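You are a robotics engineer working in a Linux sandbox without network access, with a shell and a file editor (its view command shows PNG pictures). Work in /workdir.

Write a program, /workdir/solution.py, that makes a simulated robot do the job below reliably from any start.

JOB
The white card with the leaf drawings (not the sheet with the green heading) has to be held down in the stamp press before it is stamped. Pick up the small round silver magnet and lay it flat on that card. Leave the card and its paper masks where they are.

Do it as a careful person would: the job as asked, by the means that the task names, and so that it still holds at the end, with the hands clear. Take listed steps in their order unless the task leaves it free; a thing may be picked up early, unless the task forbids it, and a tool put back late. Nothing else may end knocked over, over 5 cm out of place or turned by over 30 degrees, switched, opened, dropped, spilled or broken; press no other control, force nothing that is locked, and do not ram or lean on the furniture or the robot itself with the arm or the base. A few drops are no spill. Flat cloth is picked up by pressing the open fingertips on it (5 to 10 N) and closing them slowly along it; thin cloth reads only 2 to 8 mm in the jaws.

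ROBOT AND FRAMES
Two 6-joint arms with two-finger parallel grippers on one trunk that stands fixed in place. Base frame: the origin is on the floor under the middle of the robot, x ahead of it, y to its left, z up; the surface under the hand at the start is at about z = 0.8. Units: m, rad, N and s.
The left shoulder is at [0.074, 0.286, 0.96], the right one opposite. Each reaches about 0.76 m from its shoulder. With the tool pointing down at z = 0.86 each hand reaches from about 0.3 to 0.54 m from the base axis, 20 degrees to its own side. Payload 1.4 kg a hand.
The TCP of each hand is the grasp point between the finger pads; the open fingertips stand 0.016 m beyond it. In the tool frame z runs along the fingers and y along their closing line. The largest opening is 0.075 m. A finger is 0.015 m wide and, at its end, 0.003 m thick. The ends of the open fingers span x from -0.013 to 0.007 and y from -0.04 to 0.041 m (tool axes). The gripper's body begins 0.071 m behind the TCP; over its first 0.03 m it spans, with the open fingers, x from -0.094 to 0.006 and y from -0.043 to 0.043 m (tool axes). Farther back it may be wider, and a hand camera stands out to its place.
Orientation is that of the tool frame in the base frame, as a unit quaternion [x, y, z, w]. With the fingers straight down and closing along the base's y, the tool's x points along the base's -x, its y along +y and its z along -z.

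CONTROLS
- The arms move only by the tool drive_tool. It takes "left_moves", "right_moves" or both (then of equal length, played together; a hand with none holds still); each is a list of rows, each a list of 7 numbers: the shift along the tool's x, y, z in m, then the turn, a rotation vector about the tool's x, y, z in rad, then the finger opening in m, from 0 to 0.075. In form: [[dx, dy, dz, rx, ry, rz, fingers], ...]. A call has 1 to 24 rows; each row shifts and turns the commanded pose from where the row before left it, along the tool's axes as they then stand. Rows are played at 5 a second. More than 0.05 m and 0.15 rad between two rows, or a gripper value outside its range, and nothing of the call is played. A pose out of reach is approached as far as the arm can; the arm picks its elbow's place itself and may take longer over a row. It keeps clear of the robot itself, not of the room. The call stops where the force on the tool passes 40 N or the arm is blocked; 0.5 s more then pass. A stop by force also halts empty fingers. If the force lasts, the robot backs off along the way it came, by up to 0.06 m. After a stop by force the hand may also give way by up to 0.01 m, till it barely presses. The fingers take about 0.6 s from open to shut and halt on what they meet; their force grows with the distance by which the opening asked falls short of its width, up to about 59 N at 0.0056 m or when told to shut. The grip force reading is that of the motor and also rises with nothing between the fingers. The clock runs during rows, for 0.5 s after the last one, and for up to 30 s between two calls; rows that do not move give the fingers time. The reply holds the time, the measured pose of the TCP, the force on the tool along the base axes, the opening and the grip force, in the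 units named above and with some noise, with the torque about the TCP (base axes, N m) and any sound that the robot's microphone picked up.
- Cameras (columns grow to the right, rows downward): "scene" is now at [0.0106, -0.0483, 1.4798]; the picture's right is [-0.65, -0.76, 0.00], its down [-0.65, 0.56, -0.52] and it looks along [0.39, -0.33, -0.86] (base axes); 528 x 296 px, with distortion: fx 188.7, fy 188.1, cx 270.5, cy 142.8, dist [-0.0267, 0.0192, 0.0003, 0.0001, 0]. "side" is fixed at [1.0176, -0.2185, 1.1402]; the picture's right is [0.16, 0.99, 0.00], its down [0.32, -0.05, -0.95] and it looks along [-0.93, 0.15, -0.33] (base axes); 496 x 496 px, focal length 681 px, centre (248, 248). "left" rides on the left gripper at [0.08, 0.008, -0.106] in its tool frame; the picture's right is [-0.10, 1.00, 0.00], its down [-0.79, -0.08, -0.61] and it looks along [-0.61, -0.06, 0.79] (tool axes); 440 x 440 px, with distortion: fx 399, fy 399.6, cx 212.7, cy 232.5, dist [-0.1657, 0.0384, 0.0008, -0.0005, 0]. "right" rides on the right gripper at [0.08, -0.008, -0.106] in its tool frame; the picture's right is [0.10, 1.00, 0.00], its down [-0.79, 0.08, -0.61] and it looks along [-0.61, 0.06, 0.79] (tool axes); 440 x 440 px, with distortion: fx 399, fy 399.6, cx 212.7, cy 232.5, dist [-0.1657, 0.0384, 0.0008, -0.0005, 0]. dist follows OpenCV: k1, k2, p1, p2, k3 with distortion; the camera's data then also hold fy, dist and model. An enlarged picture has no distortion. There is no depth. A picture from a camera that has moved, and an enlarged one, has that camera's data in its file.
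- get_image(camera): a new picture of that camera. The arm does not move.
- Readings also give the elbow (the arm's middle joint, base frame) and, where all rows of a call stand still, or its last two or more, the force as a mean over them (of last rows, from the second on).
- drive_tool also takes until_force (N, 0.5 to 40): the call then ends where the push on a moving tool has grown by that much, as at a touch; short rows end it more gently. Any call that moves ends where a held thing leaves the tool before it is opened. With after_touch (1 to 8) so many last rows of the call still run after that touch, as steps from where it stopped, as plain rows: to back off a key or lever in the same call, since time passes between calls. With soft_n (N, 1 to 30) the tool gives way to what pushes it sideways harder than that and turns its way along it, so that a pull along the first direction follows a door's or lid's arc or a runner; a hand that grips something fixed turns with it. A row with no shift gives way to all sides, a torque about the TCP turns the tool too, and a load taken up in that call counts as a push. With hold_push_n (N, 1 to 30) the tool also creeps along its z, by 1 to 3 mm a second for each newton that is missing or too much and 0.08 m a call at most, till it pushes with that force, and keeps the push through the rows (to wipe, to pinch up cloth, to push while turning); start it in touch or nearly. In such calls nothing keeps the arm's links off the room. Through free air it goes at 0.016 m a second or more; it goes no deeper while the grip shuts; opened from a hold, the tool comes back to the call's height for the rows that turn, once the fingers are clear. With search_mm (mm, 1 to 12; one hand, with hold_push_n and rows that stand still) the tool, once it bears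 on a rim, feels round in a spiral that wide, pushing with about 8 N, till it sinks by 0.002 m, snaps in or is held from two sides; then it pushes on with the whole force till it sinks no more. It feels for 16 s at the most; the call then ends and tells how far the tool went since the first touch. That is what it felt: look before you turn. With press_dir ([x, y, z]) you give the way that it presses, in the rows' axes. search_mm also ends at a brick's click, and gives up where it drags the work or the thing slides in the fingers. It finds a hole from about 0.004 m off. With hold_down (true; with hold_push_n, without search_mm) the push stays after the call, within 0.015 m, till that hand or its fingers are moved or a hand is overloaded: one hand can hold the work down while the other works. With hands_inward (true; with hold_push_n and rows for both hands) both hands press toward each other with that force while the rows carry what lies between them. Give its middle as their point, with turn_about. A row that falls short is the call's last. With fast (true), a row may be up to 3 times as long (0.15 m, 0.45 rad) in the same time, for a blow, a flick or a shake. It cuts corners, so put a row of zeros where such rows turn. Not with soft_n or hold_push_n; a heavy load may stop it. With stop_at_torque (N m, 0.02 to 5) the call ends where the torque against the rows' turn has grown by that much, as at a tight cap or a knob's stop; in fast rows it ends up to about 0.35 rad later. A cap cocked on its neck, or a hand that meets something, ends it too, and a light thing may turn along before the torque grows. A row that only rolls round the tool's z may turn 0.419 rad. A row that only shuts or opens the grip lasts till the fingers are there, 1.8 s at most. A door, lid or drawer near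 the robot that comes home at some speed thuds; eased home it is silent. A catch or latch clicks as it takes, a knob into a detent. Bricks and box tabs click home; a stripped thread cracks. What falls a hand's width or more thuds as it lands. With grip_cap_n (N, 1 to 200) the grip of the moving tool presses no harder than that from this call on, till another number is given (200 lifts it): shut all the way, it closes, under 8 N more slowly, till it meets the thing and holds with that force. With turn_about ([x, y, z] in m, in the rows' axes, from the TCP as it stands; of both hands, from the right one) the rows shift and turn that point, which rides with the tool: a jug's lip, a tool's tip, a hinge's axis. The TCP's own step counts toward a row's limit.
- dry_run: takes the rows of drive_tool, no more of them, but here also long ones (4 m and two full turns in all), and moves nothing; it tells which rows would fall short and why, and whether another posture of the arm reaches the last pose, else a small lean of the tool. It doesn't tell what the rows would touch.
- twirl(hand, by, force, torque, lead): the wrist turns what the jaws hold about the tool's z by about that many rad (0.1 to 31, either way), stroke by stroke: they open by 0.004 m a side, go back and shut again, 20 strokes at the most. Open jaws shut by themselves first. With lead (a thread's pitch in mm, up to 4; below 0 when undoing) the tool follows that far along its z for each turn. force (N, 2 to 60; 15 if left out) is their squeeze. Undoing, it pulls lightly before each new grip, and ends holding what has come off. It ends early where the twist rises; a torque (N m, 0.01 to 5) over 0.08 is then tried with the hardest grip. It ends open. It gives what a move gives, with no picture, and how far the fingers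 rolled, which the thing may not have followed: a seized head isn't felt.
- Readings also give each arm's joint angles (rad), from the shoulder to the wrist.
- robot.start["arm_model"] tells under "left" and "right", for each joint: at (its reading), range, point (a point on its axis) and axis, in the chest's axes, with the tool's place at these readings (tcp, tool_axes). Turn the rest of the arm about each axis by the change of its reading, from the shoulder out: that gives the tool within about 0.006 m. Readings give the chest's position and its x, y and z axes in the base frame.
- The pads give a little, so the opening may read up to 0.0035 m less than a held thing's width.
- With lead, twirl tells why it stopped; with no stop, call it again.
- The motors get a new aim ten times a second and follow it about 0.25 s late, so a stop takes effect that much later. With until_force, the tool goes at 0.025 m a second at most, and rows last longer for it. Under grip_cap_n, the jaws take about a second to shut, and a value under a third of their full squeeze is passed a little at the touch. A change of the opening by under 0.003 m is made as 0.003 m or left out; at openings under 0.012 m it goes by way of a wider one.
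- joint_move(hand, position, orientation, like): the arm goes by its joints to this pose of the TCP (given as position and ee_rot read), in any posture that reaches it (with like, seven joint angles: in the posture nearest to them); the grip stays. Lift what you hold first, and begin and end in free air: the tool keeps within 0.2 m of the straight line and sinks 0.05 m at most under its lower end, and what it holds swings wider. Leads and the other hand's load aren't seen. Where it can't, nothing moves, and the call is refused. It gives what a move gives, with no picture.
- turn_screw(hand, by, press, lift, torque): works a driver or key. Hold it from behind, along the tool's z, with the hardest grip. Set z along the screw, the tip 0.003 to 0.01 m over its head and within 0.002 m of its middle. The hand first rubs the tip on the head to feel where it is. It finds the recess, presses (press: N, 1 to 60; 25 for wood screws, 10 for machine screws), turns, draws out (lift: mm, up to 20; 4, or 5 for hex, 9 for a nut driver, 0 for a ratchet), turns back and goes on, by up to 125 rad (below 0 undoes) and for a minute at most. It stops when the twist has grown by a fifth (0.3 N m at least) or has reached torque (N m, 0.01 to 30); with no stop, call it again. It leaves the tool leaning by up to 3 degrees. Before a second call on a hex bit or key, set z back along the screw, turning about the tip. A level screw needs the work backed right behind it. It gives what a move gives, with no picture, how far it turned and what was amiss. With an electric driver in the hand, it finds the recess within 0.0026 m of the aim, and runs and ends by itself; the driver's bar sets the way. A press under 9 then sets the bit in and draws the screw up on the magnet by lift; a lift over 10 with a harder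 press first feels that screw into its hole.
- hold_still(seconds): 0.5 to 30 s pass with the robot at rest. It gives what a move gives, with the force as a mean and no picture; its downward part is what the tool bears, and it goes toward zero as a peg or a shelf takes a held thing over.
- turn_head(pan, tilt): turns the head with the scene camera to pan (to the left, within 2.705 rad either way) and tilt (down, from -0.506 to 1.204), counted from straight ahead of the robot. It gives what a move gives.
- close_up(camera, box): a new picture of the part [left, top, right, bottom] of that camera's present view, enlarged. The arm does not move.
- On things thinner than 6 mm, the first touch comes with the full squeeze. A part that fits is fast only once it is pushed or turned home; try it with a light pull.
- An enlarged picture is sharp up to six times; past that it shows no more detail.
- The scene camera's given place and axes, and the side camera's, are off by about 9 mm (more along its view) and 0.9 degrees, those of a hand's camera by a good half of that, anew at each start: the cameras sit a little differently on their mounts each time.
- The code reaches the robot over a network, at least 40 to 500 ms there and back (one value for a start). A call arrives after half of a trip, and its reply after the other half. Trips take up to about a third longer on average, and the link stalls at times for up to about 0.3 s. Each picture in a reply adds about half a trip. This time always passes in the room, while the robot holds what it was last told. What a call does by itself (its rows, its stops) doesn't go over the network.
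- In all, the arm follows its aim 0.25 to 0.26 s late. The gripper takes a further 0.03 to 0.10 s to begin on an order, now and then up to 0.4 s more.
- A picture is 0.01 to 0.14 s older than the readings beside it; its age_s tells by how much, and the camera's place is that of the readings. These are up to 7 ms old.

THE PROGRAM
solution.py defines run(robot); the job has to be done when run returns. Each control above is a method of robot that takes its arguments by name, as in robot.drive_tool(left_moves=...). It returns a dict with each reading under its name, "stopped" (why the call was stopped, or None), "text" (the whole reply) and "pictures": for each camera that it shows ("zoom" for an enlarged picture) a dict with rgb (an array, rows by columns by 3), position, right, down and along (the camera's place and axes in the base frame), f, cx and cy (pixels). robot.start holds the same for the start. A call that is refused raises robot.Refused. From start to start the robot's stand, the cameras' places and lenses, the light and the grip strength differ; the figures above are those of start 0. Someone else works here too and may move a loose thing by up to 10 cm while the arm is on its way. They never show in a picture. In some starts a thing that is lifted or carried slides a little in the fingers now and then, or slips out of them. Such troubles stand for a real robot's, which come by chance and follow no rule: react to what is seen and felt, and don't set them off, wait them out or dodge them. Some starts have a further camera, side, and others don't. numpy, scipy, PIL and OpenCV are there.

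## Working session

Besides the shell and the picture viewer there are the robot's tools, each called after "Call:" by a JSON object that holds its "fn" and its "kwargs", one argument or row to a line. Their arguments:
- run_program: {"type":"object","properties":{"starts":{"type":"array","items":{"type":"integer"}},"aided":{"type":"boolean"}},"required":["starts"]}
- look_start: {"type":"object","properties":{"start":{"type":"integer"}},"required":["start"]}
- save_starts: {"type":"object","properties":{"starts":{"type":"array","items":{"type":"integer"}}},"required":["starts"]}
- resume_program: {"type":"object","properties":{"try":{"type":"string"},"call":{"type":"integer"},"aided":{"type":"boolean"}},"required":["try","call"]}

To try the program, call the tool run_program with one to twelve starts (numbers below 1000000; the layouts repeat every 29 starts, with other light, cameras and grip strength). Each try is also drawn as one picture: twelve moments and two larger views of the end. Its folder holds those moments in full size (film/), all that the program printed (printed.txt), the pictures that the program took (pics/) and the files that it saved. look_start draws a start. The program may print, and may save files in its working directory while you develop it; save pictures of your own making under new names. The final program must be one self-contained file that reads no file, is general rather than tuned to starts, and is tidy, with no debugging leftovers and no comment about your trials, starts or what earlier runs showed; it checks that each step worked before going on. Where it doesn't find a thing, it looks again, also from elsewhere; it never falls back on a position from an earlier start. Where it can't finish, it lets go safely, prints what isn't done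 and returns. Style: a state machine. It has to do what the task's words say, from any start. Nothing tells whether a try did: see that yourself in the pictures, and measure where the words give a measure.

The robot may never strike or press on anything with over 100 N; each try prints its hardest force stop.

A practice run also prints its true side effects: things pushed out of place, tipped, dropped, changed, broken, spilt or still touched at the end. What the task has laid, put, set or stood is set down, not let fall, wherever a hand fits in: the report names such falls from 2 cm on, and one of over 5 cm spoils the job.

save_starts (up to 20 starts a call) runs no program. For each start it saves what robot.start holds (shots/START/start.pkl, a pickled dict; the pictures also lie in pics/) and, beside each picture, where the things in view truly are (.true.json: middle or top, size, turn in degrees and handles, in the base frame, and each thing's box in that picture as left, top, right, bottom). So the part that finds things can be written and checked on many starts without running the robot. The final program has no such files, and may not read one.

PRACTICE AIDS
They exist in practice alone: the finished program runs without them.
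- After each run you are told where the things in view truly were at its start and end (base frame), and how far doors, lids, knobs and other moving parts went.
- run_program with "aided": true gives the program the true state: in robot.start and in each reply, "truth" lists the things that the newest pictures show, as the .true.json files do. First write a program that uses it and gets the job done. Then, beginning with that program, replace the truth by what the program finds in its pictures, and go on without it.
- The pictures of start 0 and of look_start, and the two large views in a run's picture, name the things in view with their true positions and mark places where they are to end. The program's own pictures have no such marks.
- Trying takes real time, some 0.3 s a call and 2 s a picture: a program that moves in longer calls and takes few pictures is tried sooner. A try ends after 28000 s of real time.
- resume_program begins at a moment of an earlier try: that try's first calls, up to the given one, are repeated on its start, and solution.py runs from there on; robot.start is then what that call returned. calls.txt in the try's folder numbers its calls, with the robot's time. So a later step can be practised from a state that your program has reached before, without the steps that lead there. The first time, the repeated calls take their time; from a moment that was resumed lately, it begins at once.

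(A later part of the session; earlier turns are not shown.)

View /tmp/scene.png

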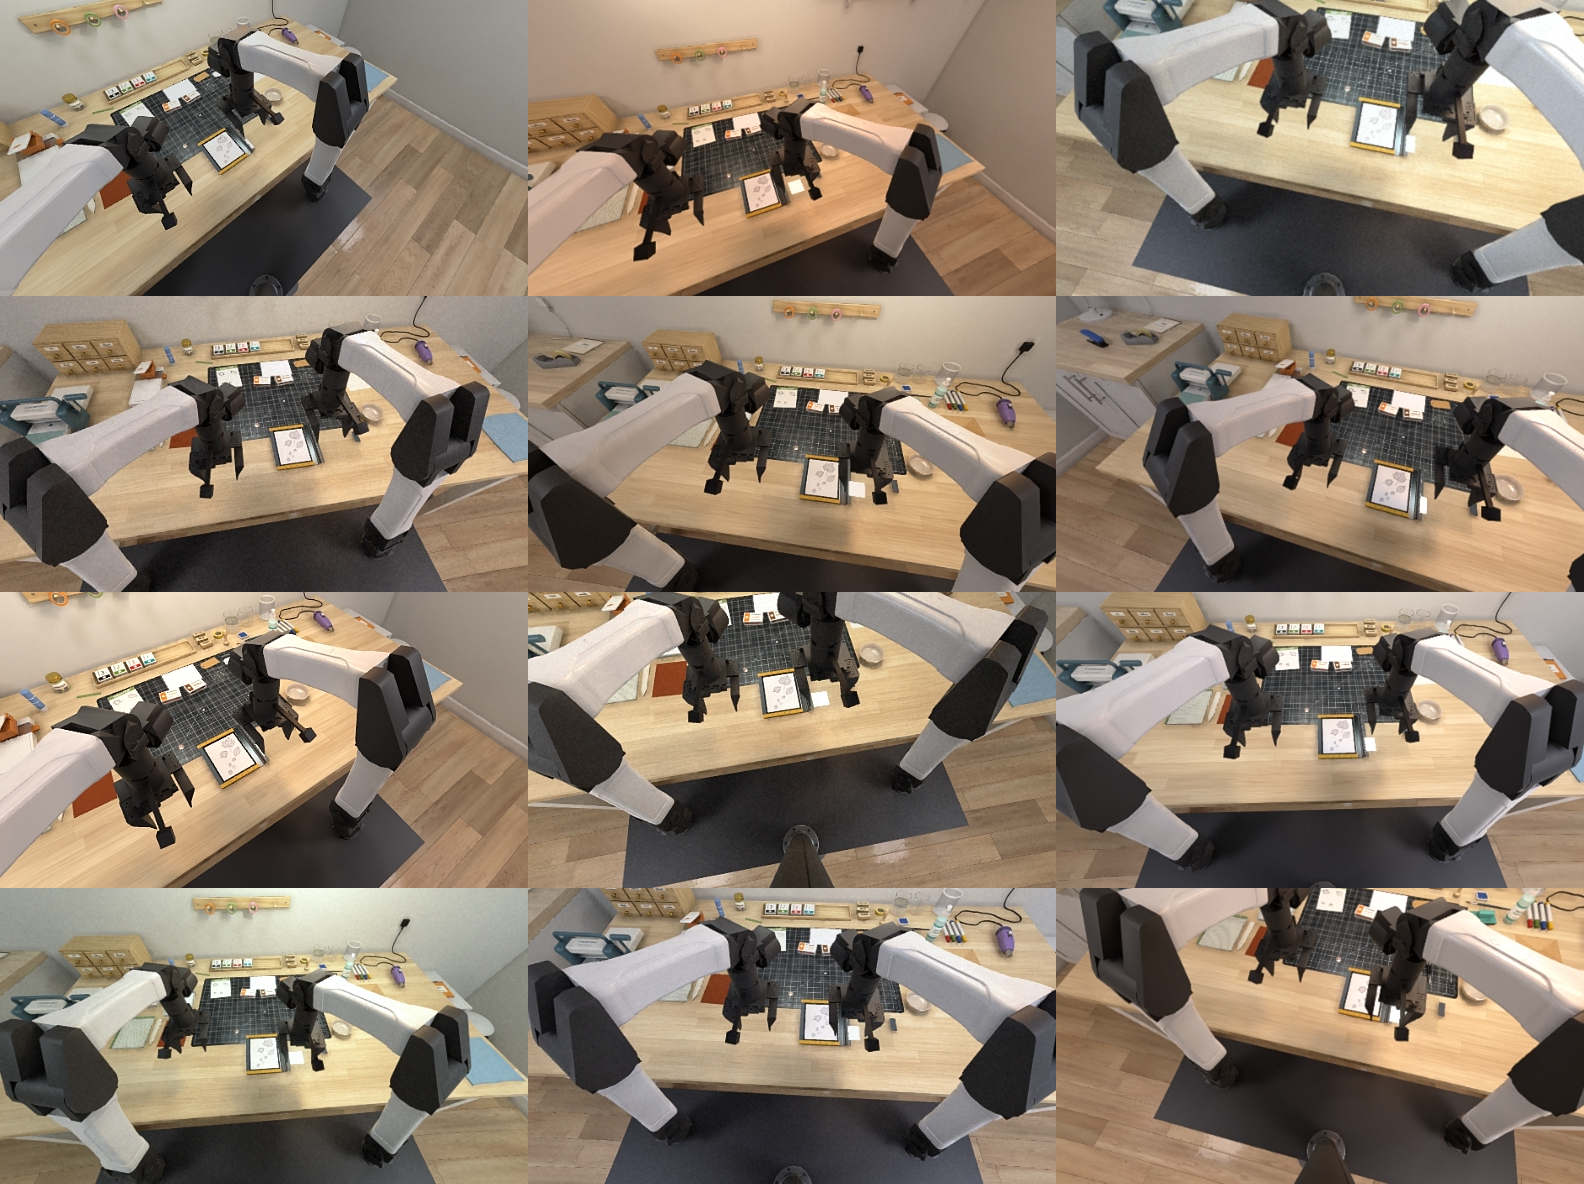

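View /tmp/side.png

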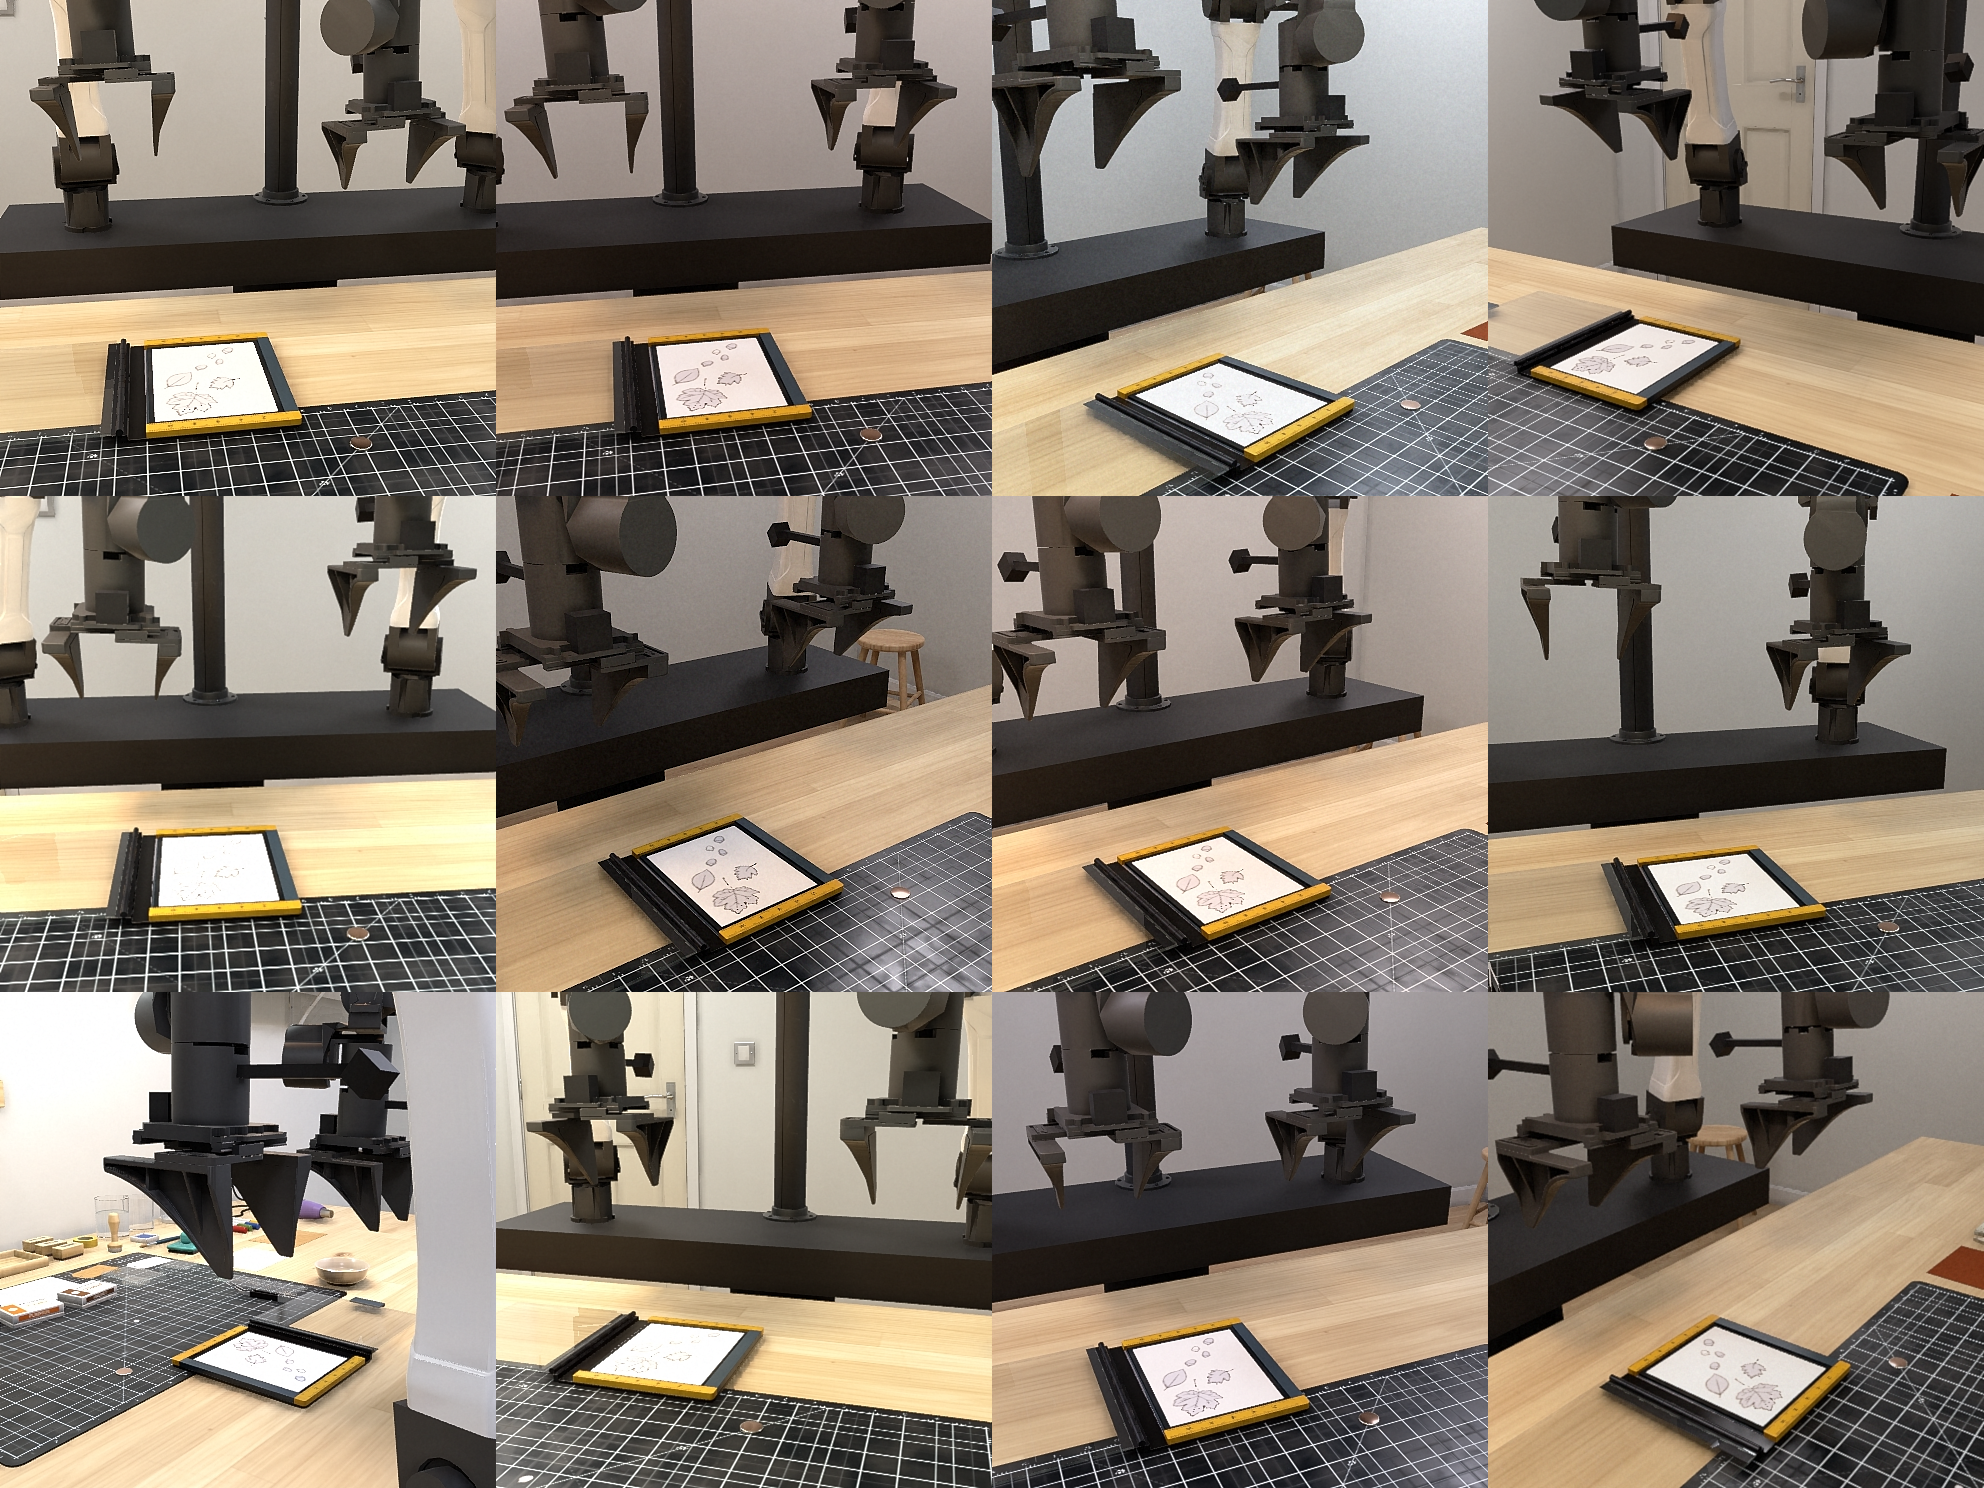

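View /tmp/right.png

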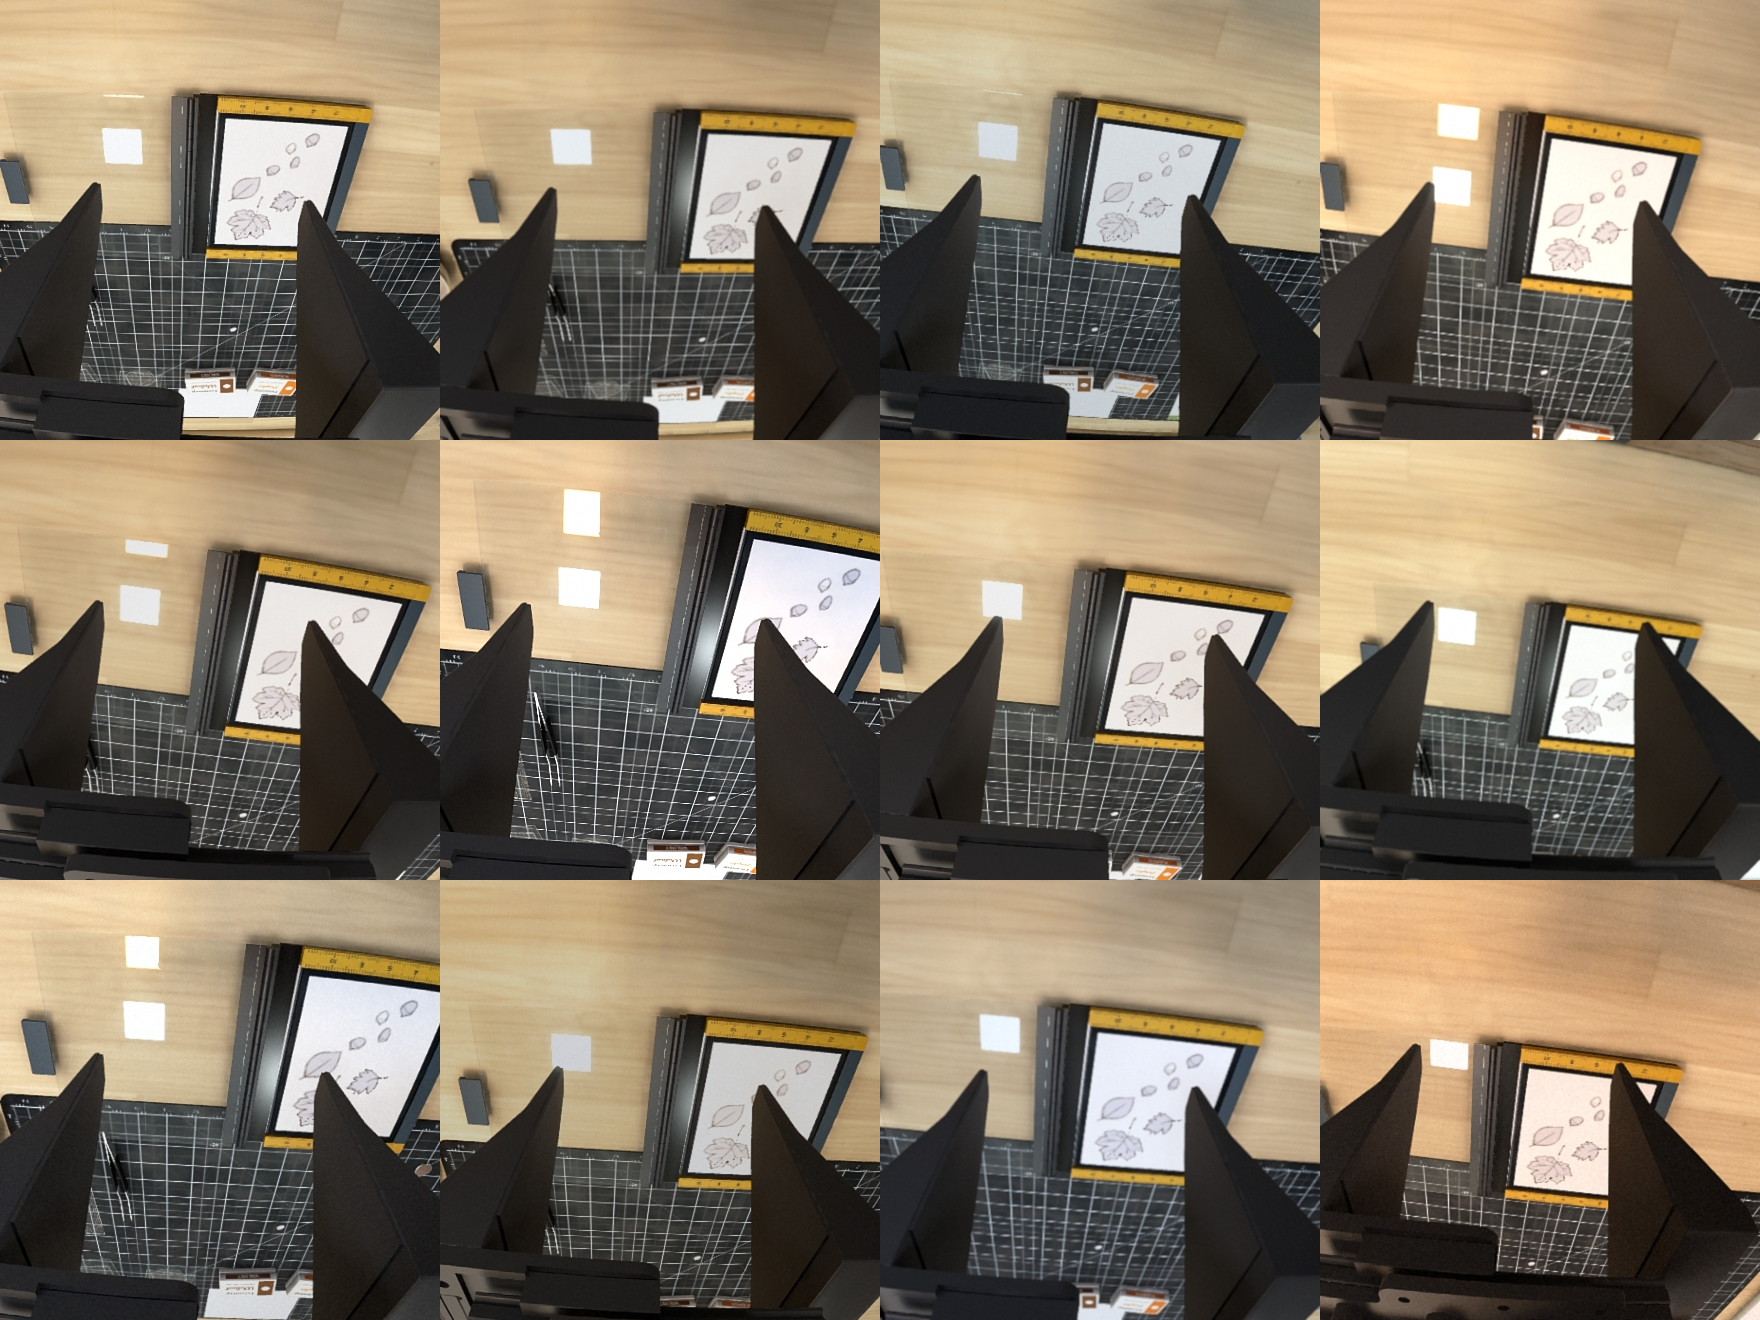

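```bash
mkdir -p /workdir/dev; cd /workdir; cat > dev/kin.py <<'E'
import pickle,numpy as np
from scipy.spatial.transform import Rotation as Rot
from scipy.optimize import least_squares
np.set_printoptions(precision=4,suppress=True,linewidth=160)
def fk(m,q):
    R=np.eye(3);t=np.zeros(3)
    for a,p,d in zip(m['axis'],m['point'],np.array(q)-m['at']):
        r=Rot.from_rotvec(np.array(a)*d).as_matrix();p=np.array(p)
        t=t+R@(p-r@p);R=R@r
    return R@np.array(m['tcp'])+t+[0,0,.96],R@np.array(m['tool_axes']).T
def tool(yaw,tilt):
    return Rot.from_euler('ZY',[yaw,-tilt]).as_matrix()@np.diag([-1.,1,-1])
def ik(m,p,R):
    idx=[0,1,3,4,5,6];rg=np.array(m['range'])[idx]
    def f(x):
        q=np.zeros(7);q[idx]=x;a,b=fk(m,q)
        return np.r_[a-p,0.3*Rot.from_matrix(b@R.T).as_rotvec()]
    r=least_squares(f,np.clip(np.array(m['at'])[idx],rg[:,0]+.01,rg[:,1]-.01),bounds=(rg[:,0],rg[:,1]))
    return r.x,np.linalg.norm(r.fun)
if __name__=='__main__':
    for s in range(20):
        d=pickle.load(open(f'shots/{s}/start.pkl','rb'))
        for h in ['left','right']:
            R=Rot.from_quat(d[h+'_ee_rot']).as_matrix();c=d['pictures'][h]
            print(s,h,R.T@(c['position']-d[h+'_position']),R.T@c['along'],R.T@c['right'],c['f'],c['cx'],c['cy'],c['rgb'].shape,c.get('dist')[:2],c.get('model'),d['pictures']['scene']['f'])
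    d=pickle.load(open(f'shots/0/start.pkl','rb'));m=d['arm_model']['left']
    for tilt in [0,10,20,30,40,50]:
        for r in [.35,.4,.45,.5,.55,.6,.65]:
            q,e=ik(m,np.array([.06+r,.3,.818]),tool(0,np.radians(tilt)))
            print(tilt,r,q,round(e,4))
E
python3 dev/kin.py
```

```text
0 left [ 0.0793  0.0072 -0.1064] [-0.6103 -0.0579  0.7902] [-0.096   0.9953 -0.0012] 399.0 212.7 232.5 (440, 440, 3) [-0.1657  0.0384] radial 188.7
0 right [ 0.0795 -0.0067 -0.1071] [-0.6085  0.0604  0.7913] [0.099  0.995  0.0002] 399.0 212.7 232.5 (440, 440, 3) [-0.1657  0.0384] radial 188.7
1 left [ 0.0799  0.0081 -0.1064] [-0.6087 -0.0595  0.7912] [-0.0986  0.9951 -0.001 ] 399.0 212.7 232.5 (440, 440, 3) [-0.1657  0.0384] radial 189.9
1 right [ 0.0791 -0.0081 -0.107 ] [-0.6089  0.0592  0.7911] [ 0.0962  0.9954 -0.0004] 399.0 212.7 232.5 (440, 440, 3) [-0.1657  0.0384] radial 189.9
2 left [ 0.0795  0.0083 -0.1062] [-0.6107 -0.0582  0.7897] [-0.0939  0.9956  0.0008] 399.0 212.7 232.5 (440, 440, 3) [-0.1657  0.0384] radial 252.3
2 right [ 0.0799 -0.0084 -0.1069] [-0.6106  0.0617  0.7895] [ 0.0994  0.9951 -0.001 ] 399.0 212.7 232.5 (440, 440, 3) [-0.1657  0.0384] radial 252.3
3 left [ 0.0798  0.0073 -0.1062] [-0.6106 -0.0593  0.7898] [-0.0973  0.9953 -0.0006] 399.0 212.7 232.5 (440, 440, 3) [-0.1657  0.0384] radial 219.0
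3 right [ 0.0793 -0.0072 -0.1074] [-0.6093  0.0595  0.7907] [ 0.0971  0.9953 -0.    ] 399.0 212.7 232.5 (440, 440, 3) [-0.1657  0.0384] radial 219.0
4 left [ 0.0799  0.0075 -0.1059] [-0.6091 -0.0613  0.7908] [-0.0979  0.9951  0.0016] 399.0 212.7 232.5 (440, 440, 3) [-0.1657  0.0384] radial 214.9
4 right [ 0.0792 -0.0072 -0.1072] [-0.6091  0.0594  0.7909] [ 0.0966  0.9953 -0.0004] 399.0 212.7 232.5 (440, 440, 3) [-0.1657  0.0384] radial 214.9
5 left [ 0.0792  0.0085 -0.1061] [-0.6082 -0.0602  0.7915] [-0.0961  0.9954  0.002 ] 399.0 212.7 232.5 (440, 440, 3) [-0.1657  0.0384] radial 231.1
5 right [ 0.0798 -0.0081 -0.1071] [-0.6089  0.0593  0.791 ] [0.0972 0.9952 0.0002] 399.0 212.7 232.5 (440, 440, 3) [-0.1657  0.0384] radial 231.1
6 left [ 0.0791  0.0084 -0.106 ] [-0.6094 -0.0614  0.7904] [-0.0975  0.9952  0.0021] 399.0 212.7 232.5 (440, 440, 3) [-0.1657  0.0384] radial 239.5
6 right [ 0.0802 -0.0081 -0.1071] [-0.6078  0.0596  0.7918] [ 0.097   0.9953 -0.0004] 399.0 212.7 232.5 (440, 440, 3) [-0.1657  0.0384] radial 239.5
7 left [ 0.0796  0.0069 -0.106 ] [-0.6091 -0.058   0.791 ] [-0.0963  0.9954 -0.0011] 399.0 212.7 232.5 (440, 440, 3) [-0.1657  0.0384] radial 221.9
7 right [ 0.0794 -0.0073 -0.1068] [-0.6086  0.0611  0.7911] [ 0.098   0.9952 -0.0014] 399.0 212.7 232.5 (440, 440, 3) [-0.1657  0.0384] radial 221.9
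8 left [ 0.0793  0.0086 -0.1063] [-0.6073 -0.0603  0.7922] [-0.0961  0.9954  0.0021] 399.0 212.7 232.5 (440, 440, 3) [-0.1657  0.0384] radial 217.7
8 right [ 0.0795 -0.0084 -0.1068] [-0.6083  0.0583  0.7916] [0.0993 0.9951 0.0029] 399.0 212.7 232.5 (440, 440, 3) [-0.1657  0.0384] radial 217.7
9 left [ 0.0802  0.0076 -0.1061] [-0.6105 -0.0581  0.7899] [-0.0957  0.9954 -0.0009] 399.0 212.7 232.5 (440, 440, 3) [-0.1657  0.0384] radial 188.5
9 right [ 0.0791 -0.0079 -0.1072] [-0.6103  0.0597  0.79  ] [ 0.0969  0.9953 -0.0002] 399.0 212.7 232.5 (440, 440, 3) [-0.1657  0.0384] radial 188.5
10 left [ 0.0791  0.0082 -0.1062] [-0.6088 -0.0616  0.791 ] [-0.0979  0.9952  0.002 ] 399.0 212.7 232.5 (440, 440, 3) [-0.1657  0.0384] radial 219.4
10 right [ 0.0797 -0.0083 -0.1067] [-0.6089  0.0574  0.7911] [0.0961 0.9954 0.0017] 399.0 212.7 232.5 (440, 440, 3) [-0.1657  0.0384] radial 219.4
11 left [ 0.079   0.008  -0.1065] [-0.6087 -0.0626  0.7909] [-0.0994  0.9951  0.0022] 399.0 212.7 232.5 (440, 440, 3) [-0.1657  0.0384] radial 234.1
11 right [ 0.0829 -0.0079 -0.1047] [-0.6099  0.0572  0.7904] [0.0947 0.9955 0.001 ] 399.0 212.7 232.5 (440, 440, 3) [-0.1657  0.0384] radial 234.1
12 left [ 0.0795  0.0073 -0.1063] [-0.6095 -0.0602  0.7905] [-0.0975  0.9952  0.0007] 399.0 212.7 232.5 (440, 440, 3) [-0.1657  0.0384] radial 191.2
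12 right [ 0.0796 -0.0073 -0.1069] [-0.6104  0.0588  0.7899] [0.0965 0.9954 0.0005] 399.0 212.7 232.5 (440, 440, 3) [-0.1657  0.0384] radial 191.2
13 left [ 0.0799  0.0086 -0.1061] [-0.6085 -0.0611  0.7912] [-0.0983  0.9952  0.0012] 399.0 212.7 232.5 (440, 440, 3) [-0.1657  0.0384] radial 256.8
13 right [ 0.0797 -0.0085 -0.1072] [-0.6083  0.0583  0.7915] [0.097  0.9953 0.0013] 399.0 212.7 232.5 (440, 440, 3) [-0.1657  0.0384] radial 256.8
14 left [ 0.0794  0.0082 -0.1063] [-0.6083 -0.0612  0.7913] [-0.0974  0.9952  0.0021] 399.0 212.7 232.5 (440, 440, 3) [-0.1657  0.0384] radial 208.2
14 right [ 0.0802 -0.0079 -0.107 ] [-0.6092  0.0584  0.7909] [0.0961 0.9954 0.0005] 399.0 212.7 232.5 (440, 440, 3) [-0.1657  0.0384] radial 208.2
15 left [ 0.0796  0.0084 -0.1062] [-0.6094 -0.0593  0.7906] [-0.0989  0.9951 -0.0017] 399.0 212.7 232.5 (440, 440, 3) [-0.1657  0.0384] radial 250.3
15 right [ 0.0799 -0.0085 -0.107 ] [-0.6092  0.0605  0.7907] [ 0.0952  0.9954 -0.0028] 399.0 212.7 232.5 (440, 440, 3) [-0.1657  0.0384] radial 250.3
16 left [ 0.079   0.008  -0.1062] [-0.611  -0.0578  0.7896] [-0.0971  0.9953 -0.0022] 399.0 212.7 232.5 (440, 440, 3) [-0.1657  0.0384] radial 207.7
16 right [ 0.08   -0.008  -0.1072] [-0.6101  0.0619  0.7899] [ 0.0977  0.9951 -0.0024] 399.0 212.7 232.5 (440, 440, 3) [-0.1657  0.0384] radial 207.7
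17 left [ 0.0791  0.007  -0.1061] [-0.6089 -0.0609  0.7908] [-0.0975  0.9951  0.0015] 399.0 212.7 232.5 (440, 440, 3) [-0.1657  0.0384] radial 236.5
17 right [ 0.0795 -0.0073 -0.107 ] [-0.6093  0.0583  0.7909] [0.0968 0.9953 0.0013] 399.0 212.7 232.5 (440, 440, 3) [-0.1657  0.0384] radial 236.5
18 left [ 0.0788  0.0069 -0.1061] [-0.6096 -0.0606  0.7904] [-0.0978  0.9952  0.0009] 399.0 212.7 232.5 (440, 440, 3) [-0.1657  0.0384] radial 217.9
18 right [ 0.0797 -0.0069 -0.1074] [-0.6102  0.0576  0.7902] [0.0955 0.9955 0.0011] 399.0 212.7 232.5 (440, 440, 3) [-0.1657  0.0384] radial 217.9
19 left [ 0.0799  0.0077 -0.1063] [-0.6072 -0.0608  0.7922] [-0.0981  0.9951  0.0013] 399.0 212.7 232.5 (440, 440, 3) [-0.1657  0.0384] radial 203.3
19 right [ 0.0788 -0.0082 -0.107 ] [-0.6081  0.0597  0.7916] [ 0.0965  0.9953 -0.001 ] 399.0 212.7 232.5 (440, 440, 3) [-0.1657  0.0384] radial 203.3
0 0.35 [0.0001 0.6096 1.6889 0.8431 1.5708 0.0001] 0.0
0 0.4 [0.0001 0.7896 1.376  0.976  1.5708 0.0001] 0.0
0 0.45 [0.0001 1.0198 0.9499 1.1718 1.5708 0.0001] 0.0
0 0.5 [0.0001 1.3809 0.2402 1.4932 1.5708 0.0001] 0.0134
0 0.55 [0.0001 1.3874 0.2401 1.4064 1.5708 0.0001] 0.0522
0 0.6 [0.0001 1.3956 0.2401 1.3165 1.5708 0.0001] 0.0907
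0 0.65 [0.0001 1.4057 0.2401 1.2246 1.5708 0.0001] 0.129
10 0.35 [0.0001 0.4628 1.908  0.5962 1.5708 0.0001] 0.0
10 0.4 [0.0001 0.6285 1.6393 0.6992 1.5708 0.0001] 0.0
10 0.45 [0.0001 0.8144 1.3147 0.8379 1.5708 0.0001] 0.0
10 0.5 [0.0001 1.0631 0.8513 1.0526 1.5708 0.0001] 0.0
10 0.55 [0.0001 1.3774 0.2401 1.3086 1.5708 0.0001] 0.0196
10 0.6 [0.0001 1.3904 0.2401 1.2151 1.5708 0.0001] 0.0578
10 0.65 [0.0001 1.4047 0.2401 1.1202 1.5708 0.0001] 0.096
20 0.35 [0.0001 0.3347 2.1156 0.3421 1.5708 0.0001] 0.0
20 0.4 [0.0001 0.494  1.8751 0.4233 1.5708 0.0001] 0.0
20 0.45 [0.0001 0.6605 1.6001 0.5319 1.5708 0.0001] 0.0
20 0.5 [0.0001 0.8504 1.2638 0.6783 1.5708 0.0001] 0.0
20 0.55 [0.0001 1.1184 0.7582 0.9159 1.5708 0.0001] 0.0
20 0.6 [0.0001 1.3898 0.2401 1.1106 1.5708 0.0001] 0.0247
20 0.65 [0.0001 1.4084 0.2401 1.0121 1.5708 0.0001] 0.063
30 0.35 [0.0001 0.2314 2.3131 0.0734 1.5708 0.0001] 0.0
30 0.4 [0.0001 0.3882 2.091  0.1388 1.5708 0.0001] 0.0
30 0.45 [0.0001 0.5441 1.8449 0.229  1.5708 0.0001] 0.0
30 0.5 [0.0001 0.7096 1.5623 0.346  1.5708 0.0001] 0.0
30 0.55 [0.0001 0.9027 1.2121 0.5031 1.5708 0.0001] 0.0
30 0.6 [0.0001 1.1975 0.646  0.7745 1.5708 0.    ] 0.0
30 0.65 [0.0001 1.4174 0.2401 0.8979 1.5708 0.    ] 0.0303
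40 0.35 [ 0.0001  0.1651  2.4994 -0.2211  1.5709  0.0001] 0.0
40 0.4 [ 0.0001  0.3192  2.2884 -0.1642  1.5708  0.0001] 0.0
40 0.45 [ 0.0001  0.4667  2.0596 -0.083   1.5708  0.0001] 0.0
40 0.5 [0.0001 0.6172 1.8061 0.0201 1.5708 0.0001] 0.0
40 0.55 [0.0001 0.7809 1.5132 0.1492 1.5708 0.0001] 0.0
40 0.6 [0.0001 0.9785 1.143  0.3219 1.5708 0.    ] 0.0
40 0.65 [0.0001 1.3432 0.425  0.6751 1.5708 0.    ] 0.0
50 0.35 [ 0.0001  0.1581  2.6703 -0.5596  1.5709  0.0001] 0.0
50 0.4 [ 0.0001  0.3019  2.4643 -0.4974  1.5709  0.0001] 0.0
50 0.45 [ 0.0001  0.4373  2.2453 -0.4137  1.5709  0.0001] 0.0
50 0.5 [ 0.0001  0.5732  2.0084 -0.3127  1.5708  0.0001] 0.0
50 0.55 [ 0.0001  0.7171  1.7449 -0.1932  1.5708  0.    ] 0.0
50 0.6 [ 0.0001  0.8799  1.4365 -0.0475  1.5708  0.    ] 0.0
50 0.65 [0.0001 1.0878 1.0313 0.1497 1.5708 0.    ] 0.0
```

```bash
cd /workdir; cat > dev/rec.py <<'E'
import pickle,time
import numpy as np
from scipy.spatial.transform import Rotation as Rot
np.set_printoptions(precision=4,suppress=True,linewidth=160)
class Rec:
    def __init__(s,robot):
        s._r=robot;s.start=robot.start;s.Refused=robot.Refused;s.log=[('start',{},robot.start)]
    def __getattr__(s,n):
        f=getattr(s._r,n)
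        def g(**k):
            r=f(**k);s.log.append((n,k,r));return r
        return g
    def save(s):
        pickle.dump(s.log,open('log.pkl','wb'))
E
cat > dev/exp1.py <<'E'
def tool(yaw,tilt):
    return Rot.from_euler('ZY',[yaw,-tilt]).as_matrix()@np.diag([-1.,1,-1])
def run(robot):
    robot=Rec(robot)
    try: go(robot)
    finally: robot.save()
def go(robot):
    h='left'
    st={'p':np.array(robot.start[h+'_position']),'R':Rot.from_quat(robot.start[h+'_ee_rot']).as_matrix()}
    def mv(p,R,g,step=.03,still=0,**k):
        p=np.array(p);rv=Rot.from_matrix(st['R'].T@R).as_rotvec();d=p-st['p']
        n=int(max(1,np.ceil(np.linalg.norm(d)/step),np.ceil(np.linalg.norm(rv)/.12)))
        rows=[];Rc=st['R']
        for i in range(n):
            rows.append([*map(float,Rc.T@d/n),*map(float,rv/n),g]);Rc=Rc@Rot.from_rotvec(rv/n).as_matrix()
        rows+=[[0,0,0,0,0,0,g]]*still
        r=robot.drive_tool(**{h+'_moves':rows},**k)
        st['p'],st['R']=p,R
        print('t',r['t'],'cmd',p,'err',np.array(r[h+'_position'])-p,np.degrees(Rot.from_matrix(Rot.from_quat(r[h+'_ee_rot']).as_matrix()@R.T).as_rotvec()),r[h+'_wrist_force'],r[h+'_finger_gap'],r['stopped'],list(r['pictures']))
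        return r
    T={t['name']:t for t in robot.start['truth']} if isinstance(robot.start['truth'],list) else None
    print(type(robot.start['truth']))
    m=np.array(T['round magnet']['centre'])
    r=robot.turn_head(pan=0,tilt=0.95);print(r['text'],list(r['pictures']))
    r=robot.close_up(camera='scene',box=[200,80,340,220]);print(r['text'],{k:v if k!='rgb' else v.shape for k,v in r['pictures']['zoom'].items()})
    yaw=np.arctan2(m[1]-.3,m[0]-.06);R=tool(yaw,np.radians(25))
    r=mv(m+[0,0,.12],R,.075);print(r['text'])
    mv(m+[0,0,.12],R,.075)
    mv(m+[0,0,.12],R,.04,still=3)
    mv(m+[0,0,.08],R,.02,still=3)
    mv(m+[0,0,.06],R,.0,still=3)
    mv(m+[0,0,.045],R,.035,still=3)
    r=robot.close_up(camera=h,box=[120,100,320,300]);print(r['text'],{k:v if k!='rgb' else v.shape for k,v in r['pictures']['zoom'].items()})
    r=robot.close_up(camera=h,box=[0,0,440,440]);print(r['text'],{k:v if k!='rgb' else v.shape for k,v in r['pictures']['zoom'].items()})
    for dx in [.002,.004,.006,.004,.002,0]:
        mv(m+[dx,dx,.045],R,.035)
    def side():
        c=robot.start['pictures']['side'];d=m+[0,0,.01]-c['position'];u=c['cx']+c['f']*(d@c['right'])/(d@c['along']);v=c['cy']+c['f']*(d@c['down'])/(d@c['along'])
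        robot.close_up(camera='side',box=[int(u-45),int(v-45),int(u+45),int(min(496,v+45))])
    side()
    r=mv(m+[0,0,.0],R,.035,step=.003,until_force=5);print(r['text'])
    side()
    r=robot.drive_tool(left_moves=[[0,0,0,0,0,0,.035]]*2);print(r['text'])
    r=robot.drive_tool(left_moves=[[0,0,0,0,0,0,0]]*3);print(r['text'])
    side()
    r=robot.drive_tool(left_moves=[[0,0,-.005,0,0,0,0]]*3);print(r['text'])
    side()
E
cat dev/rec.py dev/exp1.py > solution.py
```

```text
(no output)
```

Call:
{"fn": "run_program", "kwargs": {
  "starts": [2],
  "aided": true
}}

```text
start 2: the program ran to its end; ended at 28 s after 24 calls; force stops 0; side effects: none; picture: runs/002_start2/film.png
truly, at the start (base frame, m): round magnet middle [0.55, 0.05, 0.803], turned -90.0 degrees; leaf card middle [0.43, -0.065, 0.809], turned -90.0 degrees; big acorn mask middle [0.376, -0.041, 0.808], turned -90.0 degrees; round acorn mask middle [0.409, -0.071, 0.808], turned -90.0 degrees; slim acorn mask middle [0.399, -0.052, 0.808], turned -90.0 degrees; beech leaf mask middle [0.429, -0.094, 0.809], turned -90.0 degrees; clear press lid middle [0.43, -0.232, 0.811], turned to 180.6 degrees (shut 0.0, open 180.0); stamp press middle [0.43, -0.072, 0.808], turned -90.0 degrees; birch leaf mask middle [0.443, -0.055, 0.809], turned -90.0 degrees; maple leaf mask middle [0.474, -0.086, 0.809], turned -90.0 degrees; rust card base middle [0.565, 0.325, 0.8], turned -93.0 degrees; scrap dish middle [0.525, -0.415, 0.815], turned -90.0 degrees; bone folder middle [0.576, 0.412, 0.803], turned -2.0 degrees
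truly, at the end (base frame, m): round magnet middle [0.55, 0.05, 0.803], turned -90.0 degrees; leaf card middle [0.43, -0.065, 0.809], turned -90.0 degrees; birch leaf mask middle [0.443, -0.055, 0.809], turned -90.0 degrees; maple leaf mask middle [0.474, -0.086, 0.809], turned -90.0 degrees; stamp press middle [0.43, -0.072, 0.808], turned -90.0 degrees; slim acorn mask middle [0.399, -0.052, 0.808], turned -90.0 degrees; round acorn mask middle [0.409, -0.071, 0.808], turned -90.0 degrees; beech leaf mask middle [0.429, -0.094, 0.809], turned -90.0 degrees; big acorn mask middle [0.376, -0.041, 0.808], turned -90.0 degrees; black craft mat middle [0.713, -0.063, 0.801], turned -90.0 degrees; orange ink pad lid middle [0.788, -0.005, 0.815], turned -99.0 degrees; orange ink pad middle [0.788, -0.005, 0.809], turned -99.0 degrees; clear press lid middle [0.43, -0.232, 0.811], turned to 180.6 degrees (shut 0.0, open 180.0); rust card base middle [0.565, 0.325, 0.8], turned -93.0 degrees; brown ink pad lid middle [0.785, -0.105, 0.815], turned -84.0 degrees; brown ink pad middle [0.785, -0.105, 0.809], turned -84.0 degrees
truly, parts that move: clear press lid turns from 0 (shut) to 180 (open) degrees: 180.6 at the start, 180.6 to 180.6 on the way, 180.6 at the end
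29, 0.949, -0.05, 0.211]
left_wrist_force: [3.5, -1.9, 0.3]
left_mean force: [3.83, -1.77, 0.04]
left_torque: [0.06, -0.01, 0.0]
left_finger_gap: 0.0351
left_grasp_force: 0.0
left_joint angles: [0.468, 0.967, 0.0, 0.955, 0.784, 1.569, -0.005]
left_elbow: [0.2722, 0.193, 1.11]
right_position: [0.2987, -0.1467, 1.0285]
right_ee_rot: [-0.001, 1.0, 0.002, -0.001]
right_wrist_force: [0.1, 0.1, -0.4]
right_mean force: [-0.04, 0.29, -0.03]
right_torque: [0.01, 0.02, 0.03]
right_finger_gap: 0.0749
right_grasp_force: 0.1
right_joint angles: [0.494, 0.208, 0.0, 1.401, 1.531, 1.566, 0.492]
right_elbow: [0.1251, -0.2653, 1.2179]
left joints allow a turn about the tool's z of: [2.094, -2.094]
chest position: [0.0, 0.0, 0.96]
chest axes: [[1.0, 0.0, 0.0], [0.0, 1.0, 0.0], [0.0, 0.0, 1.0]]
head pan, tilt: [0.0, 0.951]
t: 25.7
left_position: [0.5503, 0.0526, 0.8456]
left_ee_rot: [0.229, 0.949, -0.049, 0.21]
left_wrist_force: [0.9, 0.2, -0.2]
left_mean force: [0.33, 0.11, -0.35]
left_torque: [0.0, -0.01, -0.04]
left_finger_gap: 0.0
left_grasp_force: 44.9
left_joint angles: [0.468, 0.967, 0.0, 0.955, 0.785, 1.571, -0.007]
left_elbow: [0.2722, 0.193, 1.11]
right_position: [0.2987, -0.1467, 1.0285]
right_ee_rot: [-0.001, 1.0, 0.002, -0.001]
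right_wrist_force: [-0.4, 0.0, -0.8]
right_mean force: [0.17, 0.04, 0.18]
right_torque: [-0.01, 0.03, 0.0]
right_finger_gap: 0.0749
right_grasp_force: 0.1
right_joint angles: [0.494, 0.208, 0.0, 1.401, 1.531, 1.566, 0.492]
right_elbow: [0.1251, -0.2653, 1.2179]
left joints allow a turn about the tool's z of: [2.094, -2.094]
chest position: [0.0, 0.0, 0.96]
chest axes: [[1.0, 0.0, 0.0], [0.0, 1.0, 0.0], [0.0, 0.0, 1.0]]
head pan, tilt: [0.0, 0.951]
t: 27.6
left_position: [0.5455, 0.0548, 0.8524]
left_ee_rot: [0.229, 0.95, -0.048, 0.207]
left_wrist_force: [0.7, -0.2, -1.8]
left_torque: [-0.02, -0.07, -0.05]
left_finger_gap: 0.0
left_grasp_force: 44.1
left_joint angles: [0.468, 0.942, 0.0, 0.972, 0.801, 1.571, -0.007]
left_elbow: [0.2679, 0.1952, 1.115]
right_position: [0.2987, -0.1467, 1.0285]
right_ee_rot: [-0.001, 1.0, 0.002, -0.001]
right_wrist_force: [0.2, 0.2, 0.6]
right_torque: [0.0, 0.02, -0.01]
right_finger_gap: 0.0749
right_grasp_force: 0.1
right_joint angles: [0.494, 0.208, 0.0, 1.401, 1.531, 1.566, 0.492]
right_elbow: [0.1251, -0.2653, 1.2179]
left joints allow a turn about the tool's z of: [2.094, -2.094]
chest position: [0.0, 0.0, 0.96]
chest axes: [[1.0, 0.0, 0.0], [0.0, 1.0, 0.0], [0.0, 0.0, 1.0]]
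head pan, tilt: [0.0, 0.951]
```

```bash
cd /workdir/runs/002_start2; ls . pics film; cat calls.txt | cut -c1-200; grep -n -E "^t [0-9]|zoom|stop|Stop|class|'f'" printed.txt | cut -c1-400
```

```text
.:
calls.txt
film
film.png
log.pkl
pics
printed.txt
solution.py

film:
00_0s.png
01_6s.png
02_6s.png
03_11s.png
04_11s.png
05_17s.png
06_17s.png
07_22s.png
08_22s.png
09_28s.png
10_28s.png
11_28s.png

pics:
000_left.json
000_left.png
000_right.json
000_right.png
000_scene.json
000_scene.png
000_side.json
000_side.png
002_zoom.json
002_zoom.png
011_zoom.json
011_zoom.png
012_zoom.json
012_zoom.png
020_zoom.json
020_zoom.png
023_zoom.json
023_zoom.png
026_zoom.json
026_zoom.png
029_zoom.json
029_zoom.png
1 1.3 s turn_head
2 1.6 s close_up
3 5.0 s drive_tool
4 6.1 s drive_tool
5 7.9 s drive_tool
6 9.7 s drive_tool
7 11.3 s drive_tool
8 13.0 s drive_tool
9 13.3 s close_up
10 13.8 s close_up
11 15.0 s drive_tool
12 16.1 s drive_tool
13 17.1 s drive_tool
14 18.1 s drive_tool
15 19.2 s drive_tool
16 20.3 s drive_tool
17 20.6 s close_up
18 22.3 s drive_tool
19 22.6 s close_up
20 23.9 s drive_tool
21 25.7 s drive_tool
22 26.0 s close_up
23 27.6 s drive_tool
24 27.9 s close_up
1:<class 'list'>
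22:2.10 times; it has an f, cx and cy of its own {'position': array([0.034 , 0.0001, 1.4858]), 'right': array([ 0.0004, -1.    ,  0.    ]), 'down': array([-0.8142, -0.0003, -0.5806]), 'along': array([ 0.5806,  0.0002, -0.8142]), 'f': 530.0, 'cx': 264.9, 'cy': 132.7, 'age_s': 0.051, 'rgb': (296, 528, 3)}
23:t 5.0 cmd [0.55  0.05  0.923] err [-0.0002 -0.0021  0.0067] [-0.2763 -0.7201  0.2308] [5.5, -3.0, 2.1] 0.0749 None []
45:t 6.1 cmd [0.55  0.05  0.923] err [-0.0003 -0.0019  0.0062] [-0.2763 -0.7201  0.2308] [-0.8, -0.2, 2.3] 0.0749 None []
46:t 7.9 cmd [0.55  0.05  0.923] err [-0.001  -0.0013 -0.0003] [-0.0571 -0.2869  0.2579] [-0.3, -0.2, 0.4] 0.0402 None []
47:t 9.7 cmd [0.55  0.05  0.883] err [-0.0012 -0.0014 -0.0057] [ 0.2867  0.3464 -0.053 ] [3.0, -2.0, -0.7] 0.0199 None []
48:t 11.3 cmd [0.55  0.05  0.863] err [-0.0008 -0.0022 -0.0014] [ 0.0937  0.0222 -0.0859] [4.9, -2.2, 0.3] 0.0 None []
49:t 13.0 cmd [0.55  0.05  0.848] err [-0.0001 -0.0023  0.0035] [ 0.0153 -0.304  -0.0684] [1.3, -1.2, 1.3] 0.0351 None []
50:2.13 times; it has an f, cx and cy of its own {'position': array([0.4491, 0.1086, 0.9138]), 'right': array([0.5287, 0.8476, 0.0441]), 'down': array([ 0.3642, -0.2735,  0.8902]), 'along': array([ 0.7667, -0.4546, -0.4534]), 'f': 851.4, 'cx': 203.3, 'cy': 292.7, 'age_s': 0.035, 'rgb': (440, 440, 3)}
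51:0.89 times; it has an f, cx and cy of its own {'position': array([0.4491, 0.1086, 0.9138]), 'right': array([0.5287, 0.8476, 0.0441]), 'down': array([ 0.3643, -0.2735,  0.8902]), 'along': array([ 0.7667, -0.4546, -0.4534]), 'f': 354.9, 'cx': 211.4, 'cy': 234.2, 'age_s': 0.043, 'rgb': (440, 440, 3)}
52:t 15.0 cmd [0.552 0.052 0.848] err [-0.001  -0.002   0.0031] [ 0.0758 -0.3188  0.1732] [-2.2, 1.7, 0.9] 0.0351 None []
53:t 16.1 cmd [0.554 0.054 0.848] err [-0.0015 -0.0007  0.0033] [ 0.0758 -0.3188  0.1732] [-4.4, 1.5, 0.9] 0.0351 None []
54:t 17.1 cmd [0.556 0.056 0.848] err [-0.001  -0.0014  0.0041] [ 0.0497 -0.4274  0.179 ] [-6.8, 2.3, -0.8] 0.0351 None []
55:t 18.1 cmd [0.554 0.054 0.848] err [0.0007 0.0001 0.004 ] [ 0.0497 -0.4274  0.179 ] [-4.4, 2.7, 0.9] 0.0351 None []
56:t 19.2 cmd [0.552 0.052 0.848] err [0.0021 0.0008 0.0043] [ 0.0418 -0.5664  0.0499] [0.4, 0.1, 0.0] 0.0351 None []
57:t 20.3 cmd [0.55  0.05  0.848] err [0.0022 0.0027 0.0023] [ 0.2349 -0.2419  0.0827] [1.4, -1.7, 1.6] 0.0351 None []
58:t 22.3 cmd [0.55  0.05  0.803] err [0.0008 0.003  0.0427] [ 0.2851 -0.1389 -0.0318] [2.3, -1.0, -0.5] 0.0351 stopped in row 3 (left hand): the force on the tool changed by as much as was asked; the commanded pose now lies on the row's line, as far along as the tool got []
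80:stopped in row 3 (left hand): the force on the tool changed by as much as was asked; the commanded pose now lies on the row's line, as far along as the tool got
```

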